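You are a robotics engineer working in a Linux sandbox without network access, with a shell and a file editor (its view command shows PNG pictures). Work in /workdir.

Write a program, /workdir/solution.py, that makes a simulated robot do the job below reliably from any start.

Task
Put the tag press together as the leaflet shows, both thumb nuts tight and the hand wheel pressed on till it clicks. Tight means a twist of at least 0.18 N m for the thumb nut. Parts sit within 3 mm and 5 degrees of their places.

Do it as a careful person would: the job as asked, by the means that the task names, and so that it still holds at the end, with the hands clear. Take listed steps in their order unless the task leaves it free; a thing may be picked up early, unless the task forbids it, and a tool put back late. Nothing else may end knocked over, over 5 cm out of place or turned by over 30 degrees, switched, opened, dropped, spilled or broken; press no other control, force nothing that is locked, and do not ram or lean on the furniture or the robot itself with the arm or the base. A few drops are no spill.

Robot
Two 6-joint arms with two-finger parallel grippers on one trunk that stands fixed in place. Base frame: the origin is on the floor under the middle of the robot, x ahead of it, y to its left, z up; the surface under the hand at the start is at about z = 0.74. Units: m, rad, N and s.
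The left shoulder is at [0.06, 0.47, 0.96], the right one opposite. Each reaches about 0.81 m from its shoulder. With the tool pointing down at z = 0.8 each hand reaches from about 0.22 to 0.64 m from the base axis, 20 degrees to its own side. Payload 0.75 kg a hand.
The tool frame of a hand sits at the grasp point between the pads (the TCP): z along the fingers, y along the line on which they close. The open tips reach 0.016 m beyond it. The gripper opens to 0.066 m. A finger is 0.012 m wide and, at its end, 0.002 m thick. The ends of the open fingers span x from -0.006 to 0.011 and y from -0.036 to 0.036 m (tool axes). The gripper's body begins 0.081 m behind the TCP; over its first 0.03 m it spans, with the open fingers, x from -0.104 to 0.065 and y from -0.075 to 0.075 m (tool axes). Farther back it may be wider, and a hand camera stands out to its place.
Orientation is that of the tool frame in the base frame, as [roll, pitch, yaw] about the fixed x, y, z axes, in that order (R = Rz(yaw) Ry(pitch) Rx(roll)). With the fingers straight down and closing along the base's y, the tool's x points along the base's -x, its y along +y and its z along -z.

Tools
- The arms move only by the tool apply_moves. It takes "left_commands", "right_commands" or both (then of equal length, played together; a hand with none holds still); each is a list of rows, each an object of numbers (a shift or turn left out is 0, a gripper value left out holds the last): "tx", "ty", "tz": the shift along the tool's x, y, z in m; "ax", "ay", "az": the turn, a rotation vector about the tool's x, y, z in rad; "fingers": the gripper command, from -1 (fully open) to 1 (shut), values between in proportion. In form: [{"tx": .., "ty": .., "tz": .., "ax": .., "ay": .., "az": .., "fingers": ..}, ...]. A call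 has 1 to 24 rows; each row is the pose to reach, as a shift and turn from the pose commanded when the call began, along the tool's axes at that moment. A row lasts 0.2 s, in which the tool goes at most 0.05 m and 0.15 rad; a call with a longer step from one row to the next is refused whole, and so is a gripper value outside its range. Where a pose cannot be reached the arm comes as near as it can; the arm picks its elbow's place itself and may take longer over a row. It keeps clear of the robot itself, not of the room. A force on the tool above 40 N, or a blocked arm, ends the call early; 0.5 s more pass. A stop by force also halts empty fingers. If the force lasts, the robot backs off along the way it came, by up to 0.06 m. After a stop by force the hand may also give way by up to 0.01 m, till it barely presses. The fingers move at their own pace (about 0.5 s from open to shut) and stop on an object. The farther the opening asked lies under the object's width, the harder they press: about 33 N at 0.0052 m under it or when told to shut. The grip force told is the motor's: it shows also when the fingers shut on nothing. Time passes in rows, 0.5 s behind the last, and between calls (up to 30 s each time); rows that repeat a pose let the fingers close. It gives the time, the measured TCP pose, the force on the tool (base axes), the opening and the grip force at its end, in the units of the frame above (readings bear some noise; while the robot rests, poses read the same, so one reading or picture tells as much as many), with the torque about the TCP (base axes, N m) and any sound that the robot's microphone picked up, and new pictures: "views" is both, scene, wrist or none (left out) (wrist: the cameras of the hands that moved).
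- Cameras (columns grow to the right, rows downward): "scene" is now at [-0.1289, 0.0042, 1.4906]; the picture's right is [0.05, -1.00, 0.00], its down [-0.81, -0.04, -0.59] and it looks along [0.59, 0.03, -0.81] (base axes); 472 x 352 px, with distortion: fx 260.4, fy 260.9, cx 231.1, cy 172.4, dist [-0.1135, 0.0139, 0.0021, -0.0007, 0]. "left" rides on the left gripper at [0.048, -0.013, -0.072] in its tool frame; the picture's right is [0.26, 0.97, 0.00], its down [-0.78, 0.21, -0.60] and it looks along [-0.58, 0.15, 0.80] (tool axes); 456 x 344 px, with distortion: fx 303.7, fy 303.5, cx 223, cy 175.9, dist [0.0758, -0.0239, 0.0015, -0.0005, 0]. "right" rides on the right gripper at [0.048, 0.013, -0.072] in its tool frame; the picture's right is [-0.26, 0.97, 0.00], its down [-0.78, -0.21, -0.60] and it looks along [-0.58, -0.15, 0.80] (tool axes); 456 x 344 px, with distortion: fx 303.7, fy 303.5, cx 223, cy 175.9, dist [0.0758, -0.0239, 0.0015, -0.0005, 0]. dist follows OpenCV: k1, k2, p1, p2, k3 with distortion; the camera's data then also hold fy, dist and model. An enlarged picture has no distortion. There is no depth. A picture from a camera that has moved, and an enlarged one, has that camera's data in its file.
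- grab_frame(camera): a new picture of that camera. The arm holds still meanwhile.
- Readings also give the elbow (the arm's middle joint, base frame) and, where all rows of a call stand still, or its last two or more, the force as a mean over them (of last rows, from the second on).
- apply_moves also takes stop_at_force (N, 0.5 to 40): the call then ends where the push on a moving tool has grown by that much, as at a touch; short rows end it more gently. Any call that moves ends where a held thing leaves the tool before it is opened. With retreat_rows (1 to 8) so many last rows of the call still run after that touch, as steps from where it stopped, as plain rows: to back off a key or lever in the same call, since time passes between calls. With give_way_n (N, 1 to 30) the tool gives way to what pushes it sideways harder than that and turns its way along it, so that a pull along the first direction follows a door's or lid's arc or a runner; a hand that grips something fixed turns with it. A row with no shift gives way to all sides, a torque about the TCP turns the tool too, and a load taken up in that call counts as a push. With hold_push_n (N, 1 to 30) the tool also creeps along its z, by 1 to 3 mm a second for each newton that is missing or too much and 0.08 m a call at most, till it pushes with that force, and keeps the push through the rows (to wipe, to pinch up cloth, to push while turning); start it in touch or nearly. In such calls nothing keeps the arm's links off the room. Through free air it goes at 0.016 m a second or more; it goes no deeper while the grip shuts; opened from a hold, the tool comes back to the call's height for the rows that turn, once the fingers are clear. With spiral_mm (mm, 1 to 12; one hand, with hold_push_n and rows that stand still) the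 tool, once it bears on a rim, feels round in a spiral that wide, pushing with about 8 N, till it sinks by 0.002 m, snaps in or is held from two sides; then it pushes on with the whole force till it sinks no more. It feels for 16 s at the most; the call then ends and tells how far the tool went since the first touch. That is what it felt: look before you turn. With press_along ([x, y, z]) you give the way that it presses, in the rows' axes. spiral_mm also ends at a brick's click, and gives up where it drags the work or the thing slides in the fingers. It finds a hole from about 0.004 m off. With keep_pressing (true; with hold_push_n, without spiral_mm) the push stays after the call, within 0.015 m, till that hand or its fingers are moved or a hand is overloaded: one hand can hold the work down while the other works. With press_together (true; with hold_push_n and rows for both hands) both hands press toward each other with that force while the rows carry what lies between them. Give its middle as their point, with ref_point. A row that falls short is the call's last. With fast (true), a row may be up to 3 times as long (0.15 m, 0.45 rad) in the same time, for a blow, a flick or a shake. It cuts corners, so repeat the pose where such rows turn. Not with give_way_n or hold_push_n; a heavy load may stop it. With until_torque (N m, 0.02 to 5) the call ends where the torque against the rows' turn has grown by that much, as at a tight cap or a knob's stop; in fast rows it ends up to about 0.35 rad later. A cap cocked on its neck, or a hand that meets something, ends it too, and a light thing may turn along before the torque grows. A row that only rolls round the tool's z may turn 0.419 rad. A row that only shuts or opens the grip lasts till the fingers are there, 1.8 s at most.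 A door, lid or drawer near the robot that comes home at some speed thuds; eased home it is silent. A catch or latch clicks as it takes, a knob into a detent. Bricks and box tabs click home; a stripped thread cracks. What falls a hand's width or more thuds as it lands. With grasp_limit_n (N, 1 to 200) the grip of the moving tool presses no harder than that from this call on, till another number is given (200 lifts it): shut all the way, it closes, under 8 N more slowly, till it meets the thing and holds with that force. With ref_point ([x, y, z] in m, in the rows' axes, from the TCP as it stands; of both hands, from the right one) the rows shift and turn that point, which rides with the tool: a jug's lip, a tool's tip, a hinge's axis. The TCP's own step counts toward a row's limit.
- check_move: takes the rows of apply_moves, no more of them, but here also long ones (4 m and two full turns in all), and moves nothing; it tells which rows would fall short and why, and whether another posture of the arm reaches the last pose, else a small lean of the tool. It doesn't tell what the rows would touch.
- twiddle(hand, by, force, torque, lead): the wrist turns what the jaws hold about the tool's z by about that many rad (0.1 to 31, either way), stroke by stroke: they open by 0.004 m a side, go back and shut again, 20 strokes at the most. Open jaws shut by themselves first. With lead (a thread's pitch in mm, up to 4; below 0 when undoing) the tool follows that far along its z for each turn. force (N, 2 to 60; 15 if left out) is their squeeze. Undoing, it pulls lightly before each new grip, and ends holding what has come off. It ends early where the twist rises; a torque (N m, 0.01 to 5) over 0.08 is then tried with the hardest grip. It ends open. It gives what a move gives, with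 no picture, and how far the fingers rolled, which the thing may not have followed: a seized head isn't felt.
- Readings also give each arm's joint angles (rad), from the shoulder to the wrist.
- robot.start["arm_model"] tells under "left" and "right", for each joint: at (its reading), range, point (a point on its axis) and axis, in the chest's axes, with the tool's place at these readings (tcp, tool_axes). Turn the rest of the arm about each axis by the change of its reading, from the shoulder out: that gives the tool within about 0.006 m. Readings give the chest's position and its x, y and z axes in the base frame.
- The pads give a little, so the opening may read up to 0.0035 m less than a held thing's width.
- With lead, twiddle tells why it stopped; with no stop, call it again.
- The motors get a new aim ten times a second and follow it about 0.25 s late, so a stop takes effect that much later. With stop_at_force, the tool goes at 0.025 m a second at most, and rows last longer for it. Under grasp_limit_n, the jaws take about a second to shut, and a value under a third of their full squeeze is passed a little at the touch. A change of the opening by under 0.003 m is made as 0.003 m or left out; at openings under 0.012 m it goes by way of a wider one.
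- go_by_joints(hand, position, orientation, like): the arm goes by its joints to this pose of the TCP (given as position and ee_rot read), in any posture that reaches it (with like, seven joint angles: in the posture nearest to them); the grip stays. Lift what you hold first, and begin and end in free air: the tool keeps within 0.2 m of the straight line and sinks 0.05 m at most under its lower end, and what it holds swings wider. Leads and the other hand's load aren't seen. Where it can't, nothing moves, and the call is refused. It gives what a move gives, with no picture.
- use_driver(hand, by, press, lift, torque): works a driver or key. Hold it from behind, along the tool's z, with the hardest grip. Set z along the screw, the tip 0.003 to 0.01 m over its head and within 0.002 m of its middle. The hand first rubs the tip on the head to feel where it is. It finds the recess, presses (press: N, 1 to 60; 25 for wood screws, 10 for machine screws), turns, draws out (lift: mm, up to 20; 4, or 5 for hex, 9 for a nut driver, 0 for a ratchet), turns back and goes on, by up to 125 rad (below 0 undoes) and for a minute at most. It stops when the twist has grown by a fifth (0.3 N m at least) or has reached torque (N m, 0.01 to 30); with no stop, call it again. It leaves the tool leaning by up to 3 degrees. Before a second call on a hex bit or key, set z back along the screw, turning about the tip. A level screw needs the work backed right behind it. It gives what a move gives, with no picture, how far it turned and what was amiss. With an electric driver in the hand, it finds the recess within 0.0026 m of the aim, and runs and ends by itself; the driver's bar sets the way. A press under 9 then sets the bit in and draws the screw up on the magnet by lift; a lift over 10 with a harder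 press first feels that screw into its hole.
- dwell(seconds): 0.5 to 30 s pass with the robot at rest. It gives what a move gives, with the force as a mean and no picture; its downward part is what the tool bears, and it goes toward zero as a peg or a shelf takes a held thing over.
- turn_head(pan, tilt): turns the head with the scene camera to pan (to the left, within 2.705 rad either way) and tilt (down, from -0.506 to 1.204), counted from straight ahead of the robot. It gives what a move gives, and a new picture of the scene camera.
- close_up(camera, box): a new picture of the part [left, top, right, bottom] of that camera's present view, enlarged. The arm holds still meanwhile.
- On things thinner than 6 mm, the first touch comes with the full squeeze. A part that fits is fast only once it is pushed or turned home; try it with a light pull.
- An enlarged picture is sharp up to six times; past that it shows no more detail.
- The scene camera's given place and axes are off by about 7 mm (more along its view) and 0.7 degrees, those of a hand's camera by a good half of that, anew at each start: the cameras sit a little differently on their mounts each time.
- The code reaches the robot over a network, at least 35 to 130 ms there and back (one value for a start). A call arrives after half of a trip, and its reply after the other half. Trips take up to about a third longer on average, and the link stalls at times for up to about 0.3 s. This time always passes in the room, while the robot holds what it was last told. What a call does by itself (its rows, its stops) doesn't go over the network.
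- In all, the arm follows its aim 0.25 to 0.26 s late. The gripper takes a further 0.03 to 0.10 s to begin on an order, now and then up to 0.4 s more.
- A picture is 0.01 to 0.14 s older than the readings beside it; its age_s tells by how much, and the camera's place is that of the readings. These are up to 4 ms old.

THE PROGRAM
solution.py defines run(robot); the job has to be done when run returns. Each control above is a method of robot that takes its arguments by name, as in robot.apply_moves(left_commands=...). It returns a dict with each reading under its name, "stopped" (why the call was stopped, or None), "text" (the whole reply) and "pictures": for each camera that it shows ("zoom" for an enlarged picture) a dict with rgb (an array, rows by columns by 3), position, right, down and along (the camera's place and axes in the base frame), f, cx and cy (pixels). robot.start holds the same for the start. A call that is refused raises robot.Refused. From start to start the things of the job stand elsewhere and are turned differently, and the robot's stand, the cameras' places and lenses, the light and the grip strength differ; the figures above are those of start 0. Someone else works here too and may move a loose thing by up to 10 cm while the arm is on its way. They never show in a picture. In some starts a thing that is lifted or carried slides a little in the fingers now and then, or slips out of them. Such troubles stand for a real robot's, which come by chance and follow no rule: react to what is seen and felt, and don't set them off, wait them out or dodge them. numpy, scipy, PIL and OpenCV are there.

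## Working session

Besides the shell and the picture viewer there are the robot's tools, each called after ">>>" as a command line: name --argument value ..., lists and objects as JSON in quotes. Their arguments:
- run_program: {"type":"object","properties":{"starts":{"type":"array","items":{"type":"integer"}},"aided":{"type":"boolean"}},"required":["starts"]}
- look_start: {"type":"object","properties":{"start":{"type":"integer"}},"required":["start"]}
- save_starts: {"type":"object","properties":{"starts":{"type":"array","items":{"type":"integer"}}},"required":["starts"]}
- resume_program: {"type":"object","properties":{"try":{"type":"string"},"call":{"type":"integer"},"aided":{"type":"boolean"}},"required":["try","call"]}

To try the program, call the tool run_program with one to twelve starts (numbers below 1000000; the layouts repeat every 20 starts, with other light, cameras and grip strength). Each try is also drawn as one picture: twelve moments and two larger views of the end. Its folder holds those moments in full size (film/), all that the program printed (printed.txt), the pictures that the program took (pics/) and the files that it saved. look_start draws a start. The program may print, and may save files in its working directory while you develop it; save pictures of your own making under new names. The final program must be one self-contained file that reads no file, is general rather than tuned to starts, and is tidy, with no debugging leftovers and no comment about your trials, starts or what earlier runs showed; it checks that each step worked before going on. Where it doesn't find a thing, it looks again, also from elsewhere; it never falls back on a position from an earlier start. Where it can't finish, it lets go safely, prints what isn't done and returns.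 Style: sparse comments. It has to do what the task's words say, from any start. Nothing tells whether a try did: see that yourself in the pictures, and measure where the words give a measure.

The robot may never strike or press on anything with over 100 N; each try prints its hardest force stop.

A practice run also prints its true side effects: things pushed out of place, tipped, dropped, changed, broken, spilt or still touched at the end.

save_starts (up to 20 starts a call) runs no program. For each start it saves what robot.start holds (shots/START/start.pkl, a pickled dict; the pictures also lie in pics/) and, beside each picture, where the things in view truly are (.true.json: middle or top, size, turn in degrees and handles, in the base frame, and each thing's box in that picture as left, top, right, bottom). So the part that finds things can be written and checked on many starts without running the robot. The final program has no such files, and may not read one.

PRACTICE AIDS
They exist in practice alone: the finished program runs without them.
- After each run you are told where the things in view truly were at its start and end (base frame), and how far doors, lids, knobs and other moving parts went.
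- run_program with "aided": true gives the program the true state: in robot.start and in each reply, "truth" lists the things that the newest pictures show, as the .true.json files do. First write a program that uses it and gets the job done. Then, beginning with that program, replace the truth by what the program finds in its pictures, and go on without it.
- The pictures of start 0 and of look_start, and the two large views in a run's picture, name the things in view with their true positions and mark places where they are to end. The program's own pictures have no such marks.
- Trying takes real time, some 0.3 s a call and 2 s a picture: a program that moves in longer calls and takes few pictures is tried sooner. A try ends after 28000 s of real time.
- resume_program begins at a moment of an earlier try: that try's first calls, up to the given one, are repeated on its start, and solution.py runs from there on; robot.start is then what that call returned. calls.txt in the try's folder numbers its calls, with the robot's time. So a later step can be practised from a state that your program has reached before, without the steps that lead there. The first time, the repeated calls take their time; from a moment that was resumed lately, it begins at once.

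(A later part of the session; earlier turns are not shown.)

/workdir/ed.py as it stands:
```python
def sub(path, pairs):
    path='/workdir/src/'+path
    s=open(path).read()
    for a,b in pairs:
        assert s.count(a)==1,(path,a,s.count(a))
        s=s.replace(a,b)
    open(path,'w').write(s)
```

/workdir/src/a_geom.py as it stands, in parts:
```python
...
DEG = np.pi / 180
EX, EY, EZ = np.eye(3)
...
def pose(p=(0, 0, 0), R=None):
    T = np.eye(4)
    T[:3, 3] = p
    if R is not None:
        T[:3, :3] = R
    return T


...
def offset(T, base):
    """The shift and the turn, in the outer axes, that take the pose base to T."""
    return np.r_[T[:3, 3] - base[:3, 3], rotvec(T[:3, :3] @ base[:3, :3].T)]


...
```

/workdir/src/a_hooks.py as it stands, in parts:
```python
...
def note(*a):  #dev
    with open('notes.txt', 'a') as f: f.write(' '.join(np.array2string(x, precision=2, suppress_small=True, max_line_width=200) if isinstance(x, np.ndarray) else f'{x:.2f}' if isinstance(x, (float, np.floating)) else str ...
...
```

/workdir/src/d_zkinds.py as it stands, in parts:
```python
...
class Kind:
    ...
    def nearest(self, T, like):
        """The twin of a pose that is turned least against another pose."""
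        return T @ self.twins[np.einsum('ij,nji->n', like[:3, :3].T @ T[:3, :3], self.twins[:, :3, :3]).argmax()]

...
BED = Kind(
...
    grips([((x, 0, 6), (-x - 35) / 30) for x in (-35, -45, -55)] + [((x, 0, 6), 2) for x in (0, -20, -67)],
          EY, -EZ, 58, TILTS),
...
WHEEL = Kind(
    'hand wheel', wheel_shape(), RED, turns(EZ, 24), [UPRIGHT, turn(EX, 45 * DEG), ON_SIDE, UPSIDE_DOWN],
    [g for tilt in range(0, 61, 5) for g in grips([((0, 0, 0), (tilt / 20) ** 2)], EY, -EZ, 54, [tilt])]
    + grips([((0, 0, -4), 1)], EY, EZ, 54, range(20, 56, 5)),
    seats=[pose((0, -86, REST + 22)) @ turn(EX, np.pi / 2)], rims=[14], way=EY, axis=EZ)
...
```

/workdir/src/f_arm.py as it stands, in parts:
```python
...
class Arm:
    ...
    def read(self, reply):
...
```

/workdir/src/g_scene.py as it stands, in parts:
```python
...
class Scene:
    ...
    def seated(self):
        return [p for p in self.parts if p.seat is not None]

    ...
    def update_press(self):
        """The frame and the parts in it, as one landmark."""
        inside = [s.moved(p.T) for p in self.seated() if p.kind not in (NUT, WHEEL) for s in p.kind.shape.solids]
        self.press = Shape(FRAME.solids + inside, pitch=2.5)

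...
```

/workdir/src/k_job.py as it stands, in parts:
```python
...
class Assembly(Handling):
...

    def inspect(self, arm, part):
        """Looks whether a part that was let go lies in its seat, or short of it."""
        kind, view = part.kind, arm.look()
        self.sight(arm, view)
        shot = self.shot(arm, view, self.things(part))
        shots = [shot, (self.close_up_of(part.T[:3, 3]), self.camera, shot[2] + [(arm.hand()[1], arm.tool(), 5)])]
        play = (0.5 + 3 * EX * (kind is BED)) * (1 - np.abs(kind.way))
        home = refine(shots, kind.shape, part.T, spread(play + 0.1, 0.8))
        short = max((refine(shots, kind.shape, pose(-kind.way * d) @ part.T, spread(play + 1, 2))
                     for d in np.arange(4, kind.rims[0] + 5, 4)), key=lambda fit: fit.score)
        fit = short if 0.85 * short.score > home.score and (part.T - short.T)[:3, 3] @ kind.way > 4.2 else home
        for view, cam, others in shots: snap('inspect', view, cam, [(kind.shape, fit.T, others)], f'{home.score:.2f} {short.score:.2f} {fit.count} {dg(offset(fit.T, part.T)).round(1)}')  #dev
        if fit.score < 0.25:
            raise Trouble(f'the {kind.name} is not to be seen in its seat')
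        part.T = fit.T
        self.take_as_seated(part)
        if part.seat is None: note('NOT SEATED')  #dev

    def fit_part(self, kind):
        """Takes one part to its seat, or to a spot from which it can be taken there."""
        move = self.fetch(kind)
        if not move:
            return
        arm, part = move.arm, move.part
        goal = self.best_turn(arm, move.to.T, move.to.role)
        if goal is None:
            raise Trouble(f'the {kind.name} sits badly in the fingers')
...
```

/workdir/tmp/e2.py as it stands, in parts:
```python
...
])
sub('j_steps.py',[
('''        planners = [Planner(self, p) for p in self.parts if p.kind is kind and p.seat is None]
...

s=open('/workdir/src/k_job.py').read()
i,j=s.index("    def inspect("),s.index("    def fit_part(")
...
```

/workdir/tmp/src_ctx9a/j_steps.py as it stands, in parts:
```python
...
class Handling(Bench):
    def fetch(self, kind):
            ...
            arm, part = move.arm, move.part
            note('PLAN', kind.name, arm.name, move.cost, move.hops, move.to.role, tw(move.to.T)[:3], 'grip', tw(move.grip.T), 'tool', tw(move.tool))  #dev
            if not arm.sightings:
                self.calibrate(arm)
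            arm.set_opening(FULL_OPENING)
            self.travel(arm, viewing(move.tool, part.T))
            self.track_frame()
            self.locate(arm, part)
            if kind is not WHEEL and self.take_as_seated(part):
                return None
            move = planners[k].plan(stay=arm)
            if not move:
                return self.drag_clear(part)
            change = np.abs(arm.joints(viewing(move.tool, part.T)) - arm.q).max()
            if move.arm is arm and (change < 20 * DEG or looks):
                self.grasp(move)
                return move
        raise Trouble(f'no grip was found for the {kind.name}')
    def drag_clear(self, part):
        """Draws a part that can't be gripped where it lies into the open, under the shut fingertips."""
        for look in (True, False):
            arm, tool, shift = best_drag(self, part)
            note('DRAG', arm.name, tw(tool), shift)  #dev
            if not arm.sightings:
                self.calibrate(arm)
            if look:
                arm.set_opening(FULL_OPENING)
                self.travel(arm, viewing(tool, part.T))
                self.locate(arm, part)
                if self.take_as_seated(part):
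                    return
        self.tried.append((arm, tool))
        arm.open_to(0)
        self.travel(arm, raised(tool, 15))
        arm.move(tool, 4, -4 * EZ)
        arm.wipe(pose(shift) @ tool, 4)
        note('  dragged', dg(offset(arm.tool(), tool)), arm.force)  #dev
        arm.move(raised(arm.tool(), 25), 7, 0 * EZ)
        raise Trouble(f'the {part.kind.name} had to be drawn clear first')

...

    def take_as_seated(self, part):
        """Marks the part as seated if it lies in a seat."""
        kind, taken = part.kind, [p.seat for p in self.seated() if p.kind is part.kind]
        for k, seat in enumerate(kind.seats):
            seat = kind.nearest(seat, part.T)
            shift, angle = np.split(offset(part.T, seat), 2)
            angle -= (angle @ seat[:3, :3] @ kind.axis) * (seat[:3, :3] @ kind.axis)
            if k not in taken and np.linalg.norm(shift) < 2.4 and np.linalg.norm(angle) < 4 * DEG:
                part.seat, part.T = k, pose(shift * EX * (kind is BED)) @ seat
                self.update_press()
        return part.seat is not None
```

```bash
cd /workdir && cat src/g_scene.py src/d_zkinds.py
```

```text
# ---------------------------------------------------------------- finding things with the scene camera

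class Scene:
    """Where everything is. The frame's axes serve as the world's: the board's top is at height 0."""
    NEAR = (-20, 0), (-20, 200), (-20, -220)
    FAR = (-230, 230), (-230, -230), (0, 480), (0, -480)

    def __init__(self, robot):
        self.robot, self.parts, self.stands, self.mistaken = robot, [], [], []
        self.wide = self.camera = self.board_tone = None
        self.press, self.board = FRAME, WORLD

    def things(self, *skip):
        return [(FRAME, WORLD)] + [(p.kind.shape, p.T) for p in self.parts if p not in skip]

    def seated(self):
        return [p for p in self.parts if p.seat is not None]

    def loose(self):
        """The parts that don't belong to the landmark."""
        return [(p.kind.shape, p.T) for p in self.parts if p.seat is None or p.kind in (NUT, WHEEL)]

    def spare(self, kind):
        return [p for p in self.parts if p.kind is kind and p.seat is None]

    def update_press(self):
        """The frame and the parts in it, as one landmark."""
        inside = [s.moved(p.T) for p in self.seated() if p.kind not in (NUT, WHEEL) for s in p.kind.shape.solids]
        self.press = Shape(FRAME.solids + inside, pitch=2.5)

    def beyond_board(self, P):
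        """How far points lie outside the board's edges, along x and along y."""
        return np.abs(P[..., :2] - apply(self.board, (*BOARD_MIDDLE, 0))[:2]) - BOARD_HALF

    def support(self, xy):
        """The height of the top that a thing would lie on there."""
        column = np.c_[np.tile(xy[:2], (112, 1)), np.arange(112) + 0.5]
        solid = self.press.holds(column)
        if solid.any():
            return column[solid, 2].max() + 0.5
        return 0.0 if self.beyond_board(xy).max() < 0 else -BOARD_THICKNESS

    def clashes(self, kind, T, *skip):
        """Whether a part at this pose would be stuck in another thing."""
        core = apply(T, 0.8 * kind.points[::5])
        return any(shape.holds(apply(inv(U), core)).mean() > 0.08 for shape, U in self.things(*skip))

    def close_up(self, pixel, zoom):
        size = np.array([self.wide.w, self.wide.h])
        half = size / zoom / 2
        middle = np.clip(pixel, half, size - half)
        box = [int(v) for v in np.r_[middle - half, middle + half]]
        return View(self.robot.close_up(camera='scene', box=box)['pictures']['zoom'])

    def close_up_of(self, point, zoom=4):
        return self.close_up(self.wide.project(apply(inv(self.camera), point)), zoom)

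    def find_frame(self):
        """Places the scene camera by the frame. Returns the pose of the robot's base."""
        for pan, tilt in ((0, 0.95), (0.5, 0.9), (-0.5, 0.9), (0, 0.7)):
            self.wide = wide = View(self.robot.turn_head(pan=pan, tilt=tilt)['pictures']['scene'])
            tone = wide.tone - np.median(wide.tone, (0, 1))
            pink = cv2.blur(((tone[..., 1] > 0.3) & (tone[..., 2] < 0)).astype(np.float32), (21, 21))
            for row, col in peaks(pink, 3, 21):
                view = self.close_up(np.array([col, row]), 4)
                middle = on_level(wide, wide.told, (col, row), TABLE_HEIGHT + 40)
                guesses = [pose((*middle[:2], TABLE_HEIGHT + BOARD_THICKNESS), rot(EZ * yaw * DEG))
                           for yaw in range(-40, 41, 5)]
                fit = search((view, view.told, []), FRAME, guesses, 40, spread((30, 30, 8), (0.8, 0.8, 10)))[0]
                snap('frame', view, view.told, [(FRAME, fit.T)], f'{fit.score:.2f}')  #dev
                if fit.score > 0.43:
                    level = pose((*fit.T[:2, 3], TABLE_HEIGHT + BOARD_THICKNESS), rot(EZ * yaw_of(fit.T)))
                    self.camera = inv(fit.T) @ view.told
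                    bare = view.cover(BOARD, inv(self.camera)) & ~view.cover(FRAME, inv(self.camera))
                    self.board_tone = np.median(view.tone[bare], 0)
                    return inv(level)
        raise Trouble('the press frame was not found')

    def foreground(self, shot):
        """The colours as against the board's, and the pixels that show nothing known."""
        view, cam, hiding = shot
        back, rim = inv(cam), np.ones((7, 7), np.uint8)
        grown = lambda shape, T: cv2.dilate(view.cover(shape, back @ T).astype(np.uint8), rim) > 0
        board, known = view.cover(BOARD, back @ self.board), np.zeros((view.h, view.w), bool)
        for shape, T, _ in hiding:
            known |= grown(shape, T)
        bare = board & ~known & ~grown(FRAME, WORLD)
        tone = view.tone - (np.median(view.tone[bare], 0) if hiding and bare.any() else self.board_tone)
        table = np.median(tone[~board & ~known], 0) if (~board & ~known).any() else np.zeros(3)
        known |= grown(BOARD, self.board) & (np.linalg.norm(tone / (0.3, 0.06, 0.06), axis=2) < 1)
        off_board = cv2.erode(board.astype(np.uint8), rim) == 0
        known |= off_board & (np.linalg.norm((tone - table) / (0.17, 0.07, 0.07), axis=2) < 1)
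        for shape, T, colour in [(FRAME, WORLD, PINK)] + [(p.kind.shape, p.T, p.kind.colour) for p in self.parts]:
            known |= grown(shape, T) & (likeness(tone, colour) > 0.02)
        return tone, ~known & view.cover(WORK_AREA, back @ self.board)

    def lying_poses(self, kind, view, cam, pixel, step):
        """The poses in which a part seen at this pixel may lie."""
        guesses = [T for T in kind.near_seats()
                   if np.linalg.norm(on_level(view, cam, pixel, T[2, 3]) - T[:3, 3]) < kind.radius]
        for lie in kind.lies:
            turned = [turn(EZ, yaw) @ lie for yaw in kind.yaws(lie, step)]
            for level in LEVELS:
                spot = on_level(view, cam, pixel, level + lie[2, 3])
                around = spot[:2] + [(0, 0), (8, 8), (-8, 8), (8, -8), (-8, -8)]
                if any(abs(self.support(xy) - level) < 2 for xy in around):
                    guesses += [pose((*spot[:2], level or kind.lift)) @ T for T in turned]
            spot = on_level(view, cam, pixel, lie[2, 3] - 2)
            beyond = self.beyond_board(spot)
            for k in np.nonzero(beyond > -kind.radius)[0]:
                if lie is kind.lies[0] and beyond.max() < kind.radius < 40:
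                    axis = np.cross(EZ, np.eye(3)[k] * np.sign(spot[k]))
                    guesses += [pose(spot, rot(axis * tilt * DEG) @ T[:3, :3]) for T in turned for tilt in (20, 40)]
        return guesses

    def settled(self, kind, T, cam):
        """The pose, slid along the line of sight till the part no longer sinks into the board or the table."""
        for distance in range(20):
            U = pose(distance * unit((cam - T)[:3, 3])) @ T
            P = apply(inv(self.board) @ U, kind.points)
            if min(BOARD.depth(P).min(), P[:, 2].min() + BOARD_THICKNESS) > -1.2:
                return U
        return T

    @staticmethod
    def lying_flat(kind, T):
        """The pose laid flat on the nearest top, as a list that is empty if it is far from that."""
        flat, angle = kind.levelled(T)
        level = min(LEVELS + (kind.lift,), key=lambda z: abs(T[2, 3] - flat[2, 3] - z))
        return [raised(flat, level)] if angle < 7 * DEG and abs(T[2, 3] - flat[2, 3] - level) < 3.5 else []

    def candidates(self, kind, shot, tone, free):
        view, cam, hiding = shot
        match, back = likeness(tone, kind.colour), inv(cam)
        scale = view.f[0] / np.linalg.norm(on_level(view, cam, (view.w / 2, view.h / 2), 0) - cam[:3, 3])
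        size = int(min(kind.radius, 40) * 1.3 * scale) | 1
        near, far = (cv2.GaussianBlur((match * free).astype(np.float32), (0, 0), size / k) for k in (3, 1))
        blurred = near - 1.5 * far
        found = []
        for row, col in peaks(blurred, 4 + len(kind.seats), size):
            if blurred[row, col] < 0.05:
                break
            guesses = self.lying_poses(kind, view, cam, (col, row), 15 if kind.radius < 40 else 6)
            others = hiding + [(s, T, 0.5) for s, T in self.things()]
            for fit in search((view, cam, others), kind.shape, guesses or [WORLD], int(kind.radius / 2 + 6),
                              spread((15, 15, 1.5), (4, 4, 15)), keep=8):
                covered = view.cover(kind.shape, back @ fit.T)
                whole = view.inside(view.project(apply(back @ fit.T, kind.shape.points))).mean()
                around = (cv2.dilate(covered.astype(np.uint8), np.ones((13, 13), np.uint8)) > 0) & ~covered
                if covered.any():
                    fit.score *= whole * np.sqrt(min(1, (match * (0.3 + 0.7 * free))[covered].mean() / 0.55))
                    fit.score *= (1 - (match * free)[around].mean()) * (0.95 + 0.05 * fit.T[2, 2]) / FAINT.get(kind, 1)
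                    fit.T = self.settled(kind, fit.T, cam)
                    for other, place in self.mistaken:
                        fit.score *= 0.7 if other is kind and np.linalg.norm(place - fit.T[:3, 3]) < 12 else 1
                    found.append(fit)
        return found

    def recognise(self, shots, kinds):
        """Adds the missing parts of these kinds that the pictures show."""
        seen = [(shot, *self.foreground(shot)) for shot in shots]
        for kind in kinds:
            fits = [fit for args in seen for fit in self.candidates(kind, *args)] if self.missing(kind) else []
            for fit in sorted(fits, key=lambda f: -f.score):
                if self.clashes(kind, fit.T):
                    continue
                note('survey', kind.name, fit.score, fit.count, tw(fit.T), 'taken' if fit.score > 0.3 and self.missing(kind) else '')  #dev
                if fit.score < 0.3 or not self.missing(kind):
                    break
                self.parts.append(Part(kind, fit.T))
                for (view, cam, _), _, free in seen:
                    free &= ~view.cover(kind.shape, inv(cam) @ fit.T)
        for view, cam, _ in shots[-3:]: snap('survey', view, cam, self.things())  #dev

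    def survey(self):
        """Looks with the scene camera for every part that is not yet in its seat."""
        shots = []
        for spots in (self.NEAR, self.FAR):
            shots += [(self.close_up_of((*spot, 20)), self.camera, []) for spot in spots]
            self.parts = self.seated()
            self.recognise(shots, (BED, BRIDGE, WHEEL, BLOCK, BLACK_ROLLER, NUT, BEARING, STEEL_ROLLER))
            if not any(self.missing(kind) for kind in KINDS):
                break
        self.stands = self.stands or [(p.kind.stand, pose((*p.T[:2, 3], 0), rot(EZ * yaw_of(p.T))))
                                      for p in self.parts if p.kind.stand]

    def missing(self, kind):
        return len(kind.seats) - sum(p.kind is kind for p in self.parts)


# ---------------------------------------------------------------- kinds of parts

class Grip:
    """The tool's pose in a part's axes: pads at centre, closing along across, fingers along toward."""

    def __init__(self, centre, across, toward, width, cost=0.0):
        across, toward = unit(across), unit(toward)
        self.T = pose(centre, np.c_[np.cross(across, toward), across, toward]) @ pose(-PAD)
        self.width, self.cost = width, cost


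def grips(centres, across, toward, width, tilts):
    """Grips at each (centre, cost), tilted about the closing line, with the hand either way round."""
    return [Grip(c, way * np.asarray(across), rot(np.asarray(across) * tilt * DEG) @ toward, width, cost)
            for c, cost in centres for tilt in tilts for way in SIDES]


def turns(axis, count):
    return [turn(axis, 2 * np.pi * k / count) for k in range(count)]


class Kind:
    """A kind of part. Its twins are the turns that change nothing, its lies the ways it can rest on a top.

    It goes into a seat along way, past rims that begin so many mm short of the seat. It may lie ready on a stand.
    A round part turns freely about its axis; a long one may come to lie in the press shifted along its length.
    """

    def __init__(self, name, shape, colour, twins, lies, grips, seats, rims,
                 way=-EZ, axis=0 * EZ, length=0 * EZ, stand=None, lift=0):
        self.name, self.shape, self.grips, self.stand, self.lift = name, shape, grips, stand, lift
        self.seats, self.rims, self.way, self.axis, self.length = seats, rims, way, axis, length
        self.colour, self.twins = np.array(colour), np.array(twins)
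        self.lies = [pose((0, 0, -apply(T, shape.points)[:, 2].min())) @ T for T in lies]
        self.radius = np.linalg.norm(shape.points, axis=1).max()
        self.points = surface_points(shape.solids, 4)
        self.tools = self.twins[None] @ np.array([g.T for g in grips])[:, None]

    def yaws(self, lie, step):
        """Turns about the vertical that give different looks."""
        turned = lie @ self.twins @ inv(lie)
        return np.arange(0, 2 * np.pi / (turned[:, 2, 2] > 0.999).sum() - 1e-6, step * DEG)

    def near_seats(self):
        """Poses in a seat, short of it, or shifted there."""
        shifts = np.arange(-48, 49, 12) if self.length.any() else [0]
        return [pose(s * self.length - d * self.way) @ T
                for T in self.seats for d in np.arange(0, self.rims[0] + 8, 8) for s in shifts]

    def nearest(self, T, like):
        """The twin of a pose that is turned least against another pose."""
        return T @ self.twins[np.einsum('ij,nji->n', like[:3, :3].T @ T[:3, :3], self.twins[:, :3, :3]).argmax()]

    def levelled(self, T):
        """The nearest pose that lies flat (on a top at height 0), and the angle to it."""
        ups = np.array([(lie @ self.twins)[:, 2, :3] for lie in self.lies])
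        i, j = np.unravel_index((ups @ T[2, :3]).argmax(), ups.shape[:2])
        up = T[:3, :3] @ ups[i, j]
        return pose((*T[:2, 3], self.lies[i][2, 3]), align(up, EZ) @ T[:3, :3]), np.arccos(min(up[2], 1))


class Part:
    def __init__(self, kind, T):
        self.kind, self.T, self.seat, self.fast = kind, T, None, False


UPRIGHT, ON_SIDE, ON_END, UPSIDE_DOWN = np.eye(4), turn(EX, np.pi / 2), turn(EY, np.pi / 2), turn(EX, np.pi)
ANY_FACE = UPRIGHT, ON_SIDE, ON_END, UPSIDE_DOWN
HALF_TURN = turns(EZ, 2)
TILTS = range(-60, 61, 5)
ROLLER_GRIPS = [((0, y, 2.5), abs(y) / 40) for y in (-20, -10, 0, 10, 20)]
FLATS, NUT_GRIP, NUT_OPENING = rot(EZ * 15 * DEG) @ EY, 5.5, 46
NUT_HOME, PITCH, THREAD, TWIST = POST_TOP + 16, 1.25, 7.0, 0.24
RAILS = plinth(17, 16, 4)
GREY, STEEL = ((-0.23, -0.08, -0.11), (0.35, 0.05, 0.05)), ((-0.28, -0.09, -0.15), (0.45, 0.08, 0.09))
BLACK, BRASS = ((-0.78, -0.08, -0.19), (0.22, 0.07, 0.08)), ((-0.36, 0.13, 0.38), (0.35, 0.08, 0.15))
PINK, RED = ((-0.3, 0.53, -0.33), (0.35, 0.14, 0.08)), ((-0.43, 0.9, -0.31), (0.35, 0.2, 0.1))
TEAL = (-0.05, -0.37, -0.11), (0.3, 0.1, 0.07)

BEARING = Kind(
    'forked bearing', bearing_shape(), GREY, HALF_TURN, ANY_FACE,
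    grips([((10, 0, 16), 0), ((-10, 0, 16), 0)], EY, -EZ, 20.4, TILTS)
    + grips([((9, 0, -14), 1)], EY, -EX, 20.4, TILTS)
    + grips([((0, 7, 12), 1.5), ((0, 7, -12), 1.5)], EX, -EY, 32, TILTS),
    seats=[pose((0, 43 * j, SILL + 26)) for j in SIDES], rims=[POST_TOP - SILL])
BLACK_ROLLER = Kind(
    'black roller', roller_shape(57), BLACK, [a @ b for a in turns(EY, 36) for b in HALF_TURN], [UPRIGHT],
    grips(ROLLER_GRIPS, EX, -EZ, 28, range(0, 56, 5)),
    seats=[pose((0, 0, SILL + 10 + SHAFT))], rims=[66, 51, 42, 9], axis=EY, length=EY, stand=RAILS)
BED = Kind(
    'bed plate', bed_shape(), TEAL, HALF_TURN, [UPRIGHT],
    grips([((x, 0, 6), (-x - 35) / 30) for x in (-35, -45, -55)] + [((x, 0, 6), 2) for x in (0, -20, -67)],
          EY, -EZ, 58, TILTS),
    seats=[pose((0, 0, REST + 4))], rims=[48, 23, 3], length=EX, stand=plinth(55, 28, 10), lift=10)
STEEL_ROLLER = Kind(
    'steel roller', roller_shape(78), STEEL, turns(EY, 36), [UPRIGHT],
    grips(ROLLER_GRIPS, EX, -EZ, 28, range(-55, 56, 5)),
    seats=[pose((0, 0, REST + 22))], rims=[30, 15, 6], axis=EY, length=EY, stand=RAILS)
BLOCK = Kind(
    'brass block', Shape(slider_solids(9.5, 9.5), pitch=1), BRASS, HALF_TURN, ANY_FACE,
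    grips([((0, 0, 4), 0), ((0, 0, 8), 0.3), ((0, 0, 10.5), 0.8), ((-7, 0, 9), 0.8)], EY, -EZ, 20.4, TILTS)
    + grips([((6, 0, -2), 1)], EY, -EX, 20.4, range(-20, 71, 10))
    + grips([((0, 3, 3.5), 1), ((0, 3, -3.5), 1)], EX, -EY, 32, range(-55, 56, 10)),
    seats=[pose((0, 43 * j, REST + 22 + SHAFT + 9.5)) for j in SIDES], rims=[20.5, 9])
BRIDGE = Kind(
    'bridge', plate_shape(28, 52, [STUD, -STUD]), PINK, HALF_TURN, [UPRIGHT],
    grips([((0, y, z), -y / 40 + z / 10) for y in (0, -12, -24) for z in (2, 7)] + [((0, y, 7), 2) for y in (-36, -46)],
          EX, -EZ, 56, TILTS),
    seats=[pose((0, 0, POST_TOP + 4))], rims=[STUD_TOP - POST_TOP], stand=plinth(27, 45, 10), lift=10)
NUT = Kind(
    'thumb nut', nut_shape(), BLACK, turns(EZ, 12), [UPRIGHT, ON_SIDE, UPSIDE_DOWN],
    grips([((0, 0, NUT_GRIP), 0)], FLATS, -EZ, 27, range(0, 56, 5))
    + grips([((0, 0, -2), 1)], FLATS, EZ, 27, range(20, 56, 5)),
    seats=[pose((*(j * STUD), NUT_HOME + THREAD)) for j in SIDES], rims=[STUD_TOP - POST_TOP - 8 - THREAD], axis=EZ)
WHEEL = Kind(
    'hand wheel', wheel_shape(), RED, turns(EZ, 24), [UPRIGHT, turn(EX, 45 * DEG), ON_SIDE, UPSIDE_DOWN],
    [g for tilt in range(0, 61, 5) for g in grips([((0, 0, 0), (tilt / 20) ** 2)], EY, -EZ, 54, [tilt])]
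    + grips([((0, 0, -4), 1)], EY, EZ, 54, range(20, 56, 5)),
    seats=[pose((0, -86, REST + 22)) @ turn(EX, np.pi / 2)], rims=[14], way=EY, axis=EZ)
FAINT = {STEEL_ROLLER: 0.8}
CENTRED = {BED: np.array([1.1, np.inf]), STEEL_ROLLER: np.array([np.inf, 0.45])}
KINDS = BEARING, BLACK_ROLLER, BED, STEEL_ROLLER, BLOCK, BRIDGE, NUT, WHEEL
```

```bash
cd /workdir && python3 - <<'EOF'
import re
from ed import sub
k=open('src/k_job.py').read()
a=k.index("    def inspect(self, arm, part):"); b=k.index("    def fit_part(self, kind):")
insp=k[a:b]
open('src/k_job.py','w').write(k[:a]+k[b:])
j=open('src/j_steps.py').read()
a=j.index("    def take_as_seated(self, part):")
new='''    def seat_under(self, part):
        """The number and the pose of the free seat in which the part lies, or None."""
        kind, taken = part.kind, [p.seat for p in self.seated() if p.kind is part.kind]
        for k, seat in enumerate(kind.seats):
            seat = kind.nearest(seat, part.T)
            shift, angle = np.split(offset(part.T, seat), 2)
            angle -= (angle @ seat[:3, :3] @ kind.axis) * (seat[:3, :3] @ kind.axis)
            if k not in taken and np.linalg.norm(shift) < 2.4 and np.linalg.norm(angle) < 4 * DEG:
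                return k, pose(shift * EX * (kind is BED)) @ seat
        return None

    def take_as_seated(self, part):
        if seat := self.seat_under(part):
            part.seat, part.T = seat
            self.update_press()
        return bool(seat)

'''
insp=insp.replace('''        self.take_as_seated(part)
        if part.seat is None: note('NOT SEATED')  #dev
''','''        if not self.seat_under(part): note('NOT SEATED')  #dev
        return self.take_as_seated(part)
''').replace('"""Looks whether a part that was let go lies in its seat, or short of it."""','"""Looks with two cameras whether a part lies in its seat, or short of it."""')
open('src/j_steps.py','w').write(j[:a]+new+insp.rstrip()+'\n')
sub('j_steps.py',[("""            if kind is not WHEEL and self.take_as_seated(part):
""","""            if kind is not WHEEL and self.seat_under(part) and self.inspect(arm, part):
"""),("""                if self.take_as_seated(part):
                    return
""","""                if self.seat_under(part) and self.inspect(arm, part):
                    return
""")])
EOF
./build.sh final; python3 lint.py; ./build.sh; tail -40 src/j_steps.py; cat sum.sh; cat sumd.sh
```

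```text
unused ['_']
undefined []
local recognise {'free'}
2092 lines
            for T in sorted(free_spots(self, part, [lie]), key=lambda T: np.linalg.norm((T - now)[:3, 3])):
                if (T := self.best_turn(arm, T, 'spot')) is not None:
                    return self.put_down(arm, T)
        spot = pose((-122, 60 * arm.side, 0), now[:3, :3])
        self.put_down(arm, raised(spot, -apply(spot @ inv(arm.in_hand), arm.bulk())[:, 2].min()))

    def seat_under(self, part):
        """The number and the pose of the free seat in which the part lies, or None."""
        kind, taken = part.kind, [p.seat for p in self.seated() if p.kind is part.kind]
        for k, seat in enumerate(kind.seats):
            seat = kind.nearest(seat, part.T)
            shift, angle = np.split(offset(part.T, seat), 2)
            angle -= (angle @ seat[:3, :3] @ kind.axis) * (seat[:3, :3] @ kind.axis)
            if k not in taken and np.linalg.norm(shift) < 2.4 and np.linalg.norm(angle) < 4 * DEG:
                return k, pose(shift * EX * (kind is BED)) @ seat
        return None

    def take_as_seated(self, part):
        if seat := self.seat_under(part):
            part.seat, part.T = seat
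            self.update_press()
        return bool(seat)

    def inspect(self, arm, part):
        """Looks with two cameras whether a part lies in its seat, or short of it."""
        kind, view = part.kind, arm.look()
        self.sight(arm, view)
        shot = self.shot(arm, view, self.things(part))
        shots = [shot, (self.close_up_of(part.T[:3, 3]), self.camera, shot[2] + [(arm.hand()[1], arm.tool(), 5)])]
        play = (0.5 + 3 * EX * (kind is BED)) * (1 - np.abs(kind.way))
        home = refine(shots, kind.shape, part.T, spread(play + 0.1, 0.8))
        short = max((refine(shots, kind.shape, pose(-kind.way * d) @ part.T, spread(play + 1, 2))
                     for d in np.arange(4, kind.rims[0] + 5, 4)), key=lambda fit: fit.score)
        fit = short if 0.85 * short.score > home.score and (part.T - short.T)[:3, 3] @ kind.way > 4.2 else home
        for view, cam, others in shots: snap('inspect', view, cam, [(kind.shape, fit.T, others)], f'{home.score:.2f} {short.score:.2f} {fit.count} {dg(offset(fit.T, part.T)).round(1)}')  #dev
        if fit.score < 0.25:
            raise Trouble(f'the {kind.name} is not to be seen in its seat')
        part.T = fit.T
        if not self.seat_under(part): note('NOT SEATED')  #dev
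        return self.take_as_seated(part)
#!/bin/bash
# sum.sh RUNPREFIX : one line per step
for d in /workdir/runs/$1*; do echo "## $(basename $d)"; python3 - $d/notes.txt <<'P'
import sys,re
out='';t0=0;n=0;line=''
for l in open(sys.argv[1]):
    w=l.split()
    if not w: continue
    if w[0]=='CHECKPOINT':
        t=float(w[3])
        if line: out+=f'{n}:{line} {t-t0:.0f}s'+('\n' if '!' in line else ' | ')
        t0=t;n=w[1];line=''
    elif w[0]=='PLAN':
        m=re.match(r'PLAN (.*) (left|right) (\S+) (\d) (\w+)',l); line+=f' {m[1].split()[0 if "roller" in m[1] else -1]} {m[2][0]}{float(m[3]):.0f}'+('' if m[5]=='seat' else '>spot')
    elif w[0]=='home': line=re.sub(r' h\d+$','',line)+f' h{w[1]}'
    elif w[0]=='TROUBLE': line+=' !'+l[8:90].strip()
    elif l.startswith('NOT SEATED'): line+=' !NOTSEATED'
    elif w[0]=='SWEEP': line+=f' sweep {w[1][0]}{float(w[2]):.0f}'
    elif w[0]=='NUT': line+=f' {w[1]} z{l.split("[")[1].split()[2]}'
    elif 'heard' in l and 'said' in l: line+=' '+re.search(r'heard: [^\']*',l)[0][:30]
print(out)
P
done
#!/bin/bash
# sumd.sh RUNPREFIX : troubles only
for d in /workdir/runs/$1*; do echo "## $(basename $d)"; grep -E "^TROUBLE|^NOT SEATED|^=====|^CHECKPOINT" $d/notes.txt | python3 -c "
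import sys
out=[];ck=''
for l in sys.stdin:
    if l.startswith('CHECK'): ck=l.split()[1]
    elif l.startswith('TROUBLE') or l.startswith('NOT'):
        t=l.replace('TROUBLE ','').strip()[:70]
        if 'slipped out' in t and out and 'INJECT' in out[-1][1]: continue
        if out and out[-1][1]==t: out[-1][2]+=1
        else: out.append([ck,t,1])
print(' '.join(('\n' if 'INJECT' in t else '| ')+f'{c}:{t}'+(f' x{n}' if n>1 else '') for c,t,n in out))
"; tail -1 $d/printed.txt; done
```

```bash
cd /workdir && grep -n "=====\|TROUBLE\|held up\|home\|PLAN\|GRASP\|track" runs/048_start46/notes.txt | sed -n 1,400p | awk '/brass/ {f=1} f' | cut -c1-170 | head -90
```

```text
261:===== a brass block is not in its place
262:PLAN brass block right 4.61 1 seat [  0.  -43.   89.5] grip [-11.87   0.    15.98 178.46   0.    23.49] tool [-127.88 -241.21   25.03  -95.5  -137.89  -13.39]
265:track 0.56 1634 [ 0.19 -0.28  0.    0.    0.   -0.01]
274:GRASP brass block miss [-0.73 -0.05 -0.58  0.23 -0.13  0.04] after [ 0.11  0.03 -0.56  0.29 -0.02 -0.35] width 19.50 20.40 28.90
289:  held up 1 1.96 [ 0.52 -0.31] aimed [0. 0.]
292:  held up 2 1.96 [ 1.01 -0.37] aimed [-0.75  0.25]
296:  held up 3 1.72 [ 0.58 -0.66] aimed [-0.75  0.25]
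302:  home 4 1.67 [ 0.34 -0.3 ] aimed [-0.75  0.25]
307:===== a brass block is not in its place
308:PLAN brass block left 5.06 1 seat [ 0.  43.  89.5] grip [-12.46   0.    15.53 177.27   0.    31.26] tool [-149.55  -12.39   24.72  176.72   -4.68   32.27]
311:track 0.27 1673 [-0.02 -0.55 -0.   -0.    0.   -0.16]
320:GRASP brass block miss [ 0.45  0.73 -2.14 -0.19  0.22  0.03] after [ 0.7   0.73 -2.18 -0.29 -0.01 -0.03] width 19.50 20.40 28.70
337:  held up 1 1.78 [-0.15  0.13] aimed [0. 0.]
343:  held up 2 1.71 [0.06 0.15] aimed [0.75 0.25]
347:  held up 3 2.04 [0.19 0.02] aimed [1.   0.75]
354:  held up 4 1.70 [-0.03  0.1 ] aimed [-0.5   1.25]
360:  held up 5 1.82 [ 0.13 -0.05] aimed [1.25 0.5 ]
366:  held up 6 1.87 [0.13 0.02] aimed [1.25 0.25]
372:  held up 7 1.94 [0.08 0.03] aimed [ 1.   -0.75]
376:  held up 8 1.79 [ 0.43 -0.33] aimed [ 1.25 -0.5 ]
382:  held up 9 1.80 [0.16 0.07] aimed [1.25 1.  ]
388:  held up 10 1.87 [0.14 0.08] aimed [1.5  0.25]
389:track 0.42 1673 [ 2.12 -1.44 -0.   -0.    0.   -0.22]
399:  held up 11 20.67 [ 0.18 -2.62] aimed [ 0.75 -1.  ]
403:  held up 12 20.88 [ 1.89 -2.81] aimed [ 1.25 -0.5 ]
409:  held up 13 19.46 [ 0.66 -0.79] aimed [ 1.25 -0.5 ]
418:  held up 14 1.84 [-0.01 -0.  ] aimed [1. 1.]
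422:  held up 15 1.99 [ 0.44 -0.1 ] aimed [1. 1.]
428:  held up 16 1.98 [-0.08  0.  ] aimed [0.75 1.25]
432:  held up 17 2.18 [-0.19  0.18] aimed [0.75 1.25]
436:  held up 18 1.95 [0.1  0.32] aimed [1.   1.25]
442:  held up 19 1.86 [-0.12  0.05] aimed [1.25 1.  ]
446:  held up 20 2.02 [ 0.05 -0.1 ] aimed [0.75 1.  ]
447:track 0.42 1672 [ 0.64  0.59 -0.   -0.    0.   -0.06]
461:  held up 21 1.76 [-0.03  0.12] aimed [0.75 1.25]
467:  held up 22 1.79 [-0.03  0.07] aimed [1.   0.75]
471:  held up 23 1.71 [-0.02  0.09] aimed [1.25 0.5 ]
475:  held up 24 1.90 [0.38 0.15] aimed [1.5  0.25]
481:  held up 25 1.82 [-0.06  0.16] aimed [1.5 0.5]
485:  held up 26 1.89 [0.04 0.19] aimed [1.25 0.25]
492:  held up 27 1.76 [-0.05  0.03] aimed [1.5 0. ]
499:  held up 28 1.77 [-0.05  0.02] aimed [ 1.25 -0.25]
504:  held up 29 2.15 [ 0.54 -0.46] aimed [1.25 0.  ]
509:  held up 30 1.74 [ 0.69 -0.19] aimed [0.75 1.25]
510:track 0.42 1669 [ 2.21 -0.44 -0.   -0.    0.   -0.17]
517:TROUBLE the brass block does not go in 
525:track 0.56 1669 [-0.13 -0.04 -0.   -0.    0.    0.06]
536:===== a brass block is not in its place
537:PLAN brass block left 5.37 1 seat [ 0.  43.  89.5] grip [ -4.08   0.    16.99 169.14   0.   -61.56] tool [-10.71 118.12  26.25   0.04 140.19   1.24]
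539:track 0.55 1669 [-0.13 -0.04 -0.   -0.    0.    0.06]
548:GRASP brass block miss [ 0.63  0.72 -0.54  0.08 -0.   -0.12] after [ 0.18  0.6  -0.29 -0.17  0.1   0.06] width 19.50 20.40 28.90
563:  home 1 0.05 [-0.09  0.06] aimed [0. 0.]
568:===== a bridge is not in its place
569:PLAN bridge right 7.74 1 seat [  0.   0. 104.] grip [   0.      6.51   12.48  110.4  -110.4    29.58] tool [  88.19 -165.49   25.62 -110.28 -110.72  -29.68]
572:track 0.56 1712 [-0.19 -0.07 -0.   -0.    0.    0.06]
580:GRASP bridge miss [-0.02  0.96 -0.76  0.3   0.16 -0.09] after [ 1.05  2.46  0.19 -0.16  0.13 -0.29] width 55.40 56 29.50
593:  home 1 -0.27 [-0.09  0.96] aimed [0. 0.]
598:===== a thumb nut is not in its place
599:PLAN thumb nut right 3.06 1 seat [ 20. -43. 123.] grip [   5.28    1.41   12.03   20.9  -158.76    3.69] tool [ -35.16 -252.79   19.47   14.76 -158.8     2.72]
601:track 0.52 1379 [-0.9   0.08 -0.   -0.   -0.    0.22]
609:GRASP thumb nut miss [-0.72 -1.7  -1.04 -0.1  -0.25  0.3 ] after [-0.73 -1.8  -0.93 -0.06 -0.25  0.19] width 26.80 27 28.70
622:  home 1 0.51 [ 0.35 -0.22] aimed [0. 0.]
627:===== a thumb nut is not tight
699:===== a thumb nut is not in its place
700:PLAN thumb nut right 3.50 1 seat [-20.  43. 123.] grip [  1.44   0.39  13.88 168.77  22.22 -45.22] tool [  33.14 -272.08   21.26  -84.97  128.09   22.66]
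702:track 0.42 1319 [  1.87 -11.78  -0.    -0.    -0.    -4.59]
710:GRASP thumb nut miss [-1.16  0.55 -0.58  0.23  0.01 -0.03] after [-1.7   1.52 -0.25 -0.03  0.01 -0.28] width 26.50 27 28.90
722:  held up 1 5.85 [0.99 1.66] aimed [0. 0.]
726:  held up 2 5.91 [0.66 0.27] aimed [ 0.   -0.25]
730:  held up 3 6.02 [-0.17  0.34] aimed [-0.75 -0.25]
737:  held up 4 6.18 [1.18 0.54] aimed [ 0.5  -1.25]
742:  held up 5 6.48 [ 0.49 -0.09] aimed [ 0.   -1.25]
746:  held up 6 6.19 [0.35 1.07] aimed [ 0.   -1.25]
752:  held up 7 6.29 [-0.38 -1.  ] aimed [ 0.  -1.5]
756:  held up 8 6.39 [-2.14  3.43] aimed [-1.5   0.75]
760:  held up 9 6.42 [-0.69  3.84] aimed [-1.5   0.75]
766:  held up 10 6.34 [-0.46  2.67] aimed [-1.5   0.75]
767:track 0.50 1391 [-0.21 -0.25 -0.   -0.   -0.   -0.76]
777:  held up 11 6.28 [-0.49  2.61] aimed [-1.75  0.5 ]
782:  held up 12 5.78 [0.37 1.69] aimed [ 1.  -1.5]
788:  held up 13 6.17 [ 2.31 -1.32] aimed [ 1.  -1.5]
792:  held up 14 6.03 [-2.15  2.27] aimed [-1.75  0.25]
796:  held up 15 5.72 [-1.99  0.41] aimed [-1.5  0. ]
802:  held up 16 6.23 [ 0.09 -0.44] aimed [ 0.5  -2.25]
808:  home 17 -0.26 [2.46 1.86] aimed [2.  0.5]
812:===== a thumb nut is not tight
913:===== a hand wheel is not in its place
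914:PLAN hand wheel right 2.50 1 seat [  0. -86.  75.] grip [ -2.9   0.    8.  180.    0.    0. ] tool [  16.71 -170.42   29.94 -179.82   -3.81   -0.81]
917:track 0.50 1333 [-0.85  1.38 -0.   -0.   -0.    0.28]
925:GRASP hand wheel miss [ 0.5  -0.41 -0.57  0.25  0.2   0.16] after [ 0.58 -0.13 -0.27  0.13  0.2   0.16] width 52.50 54 29.20
```

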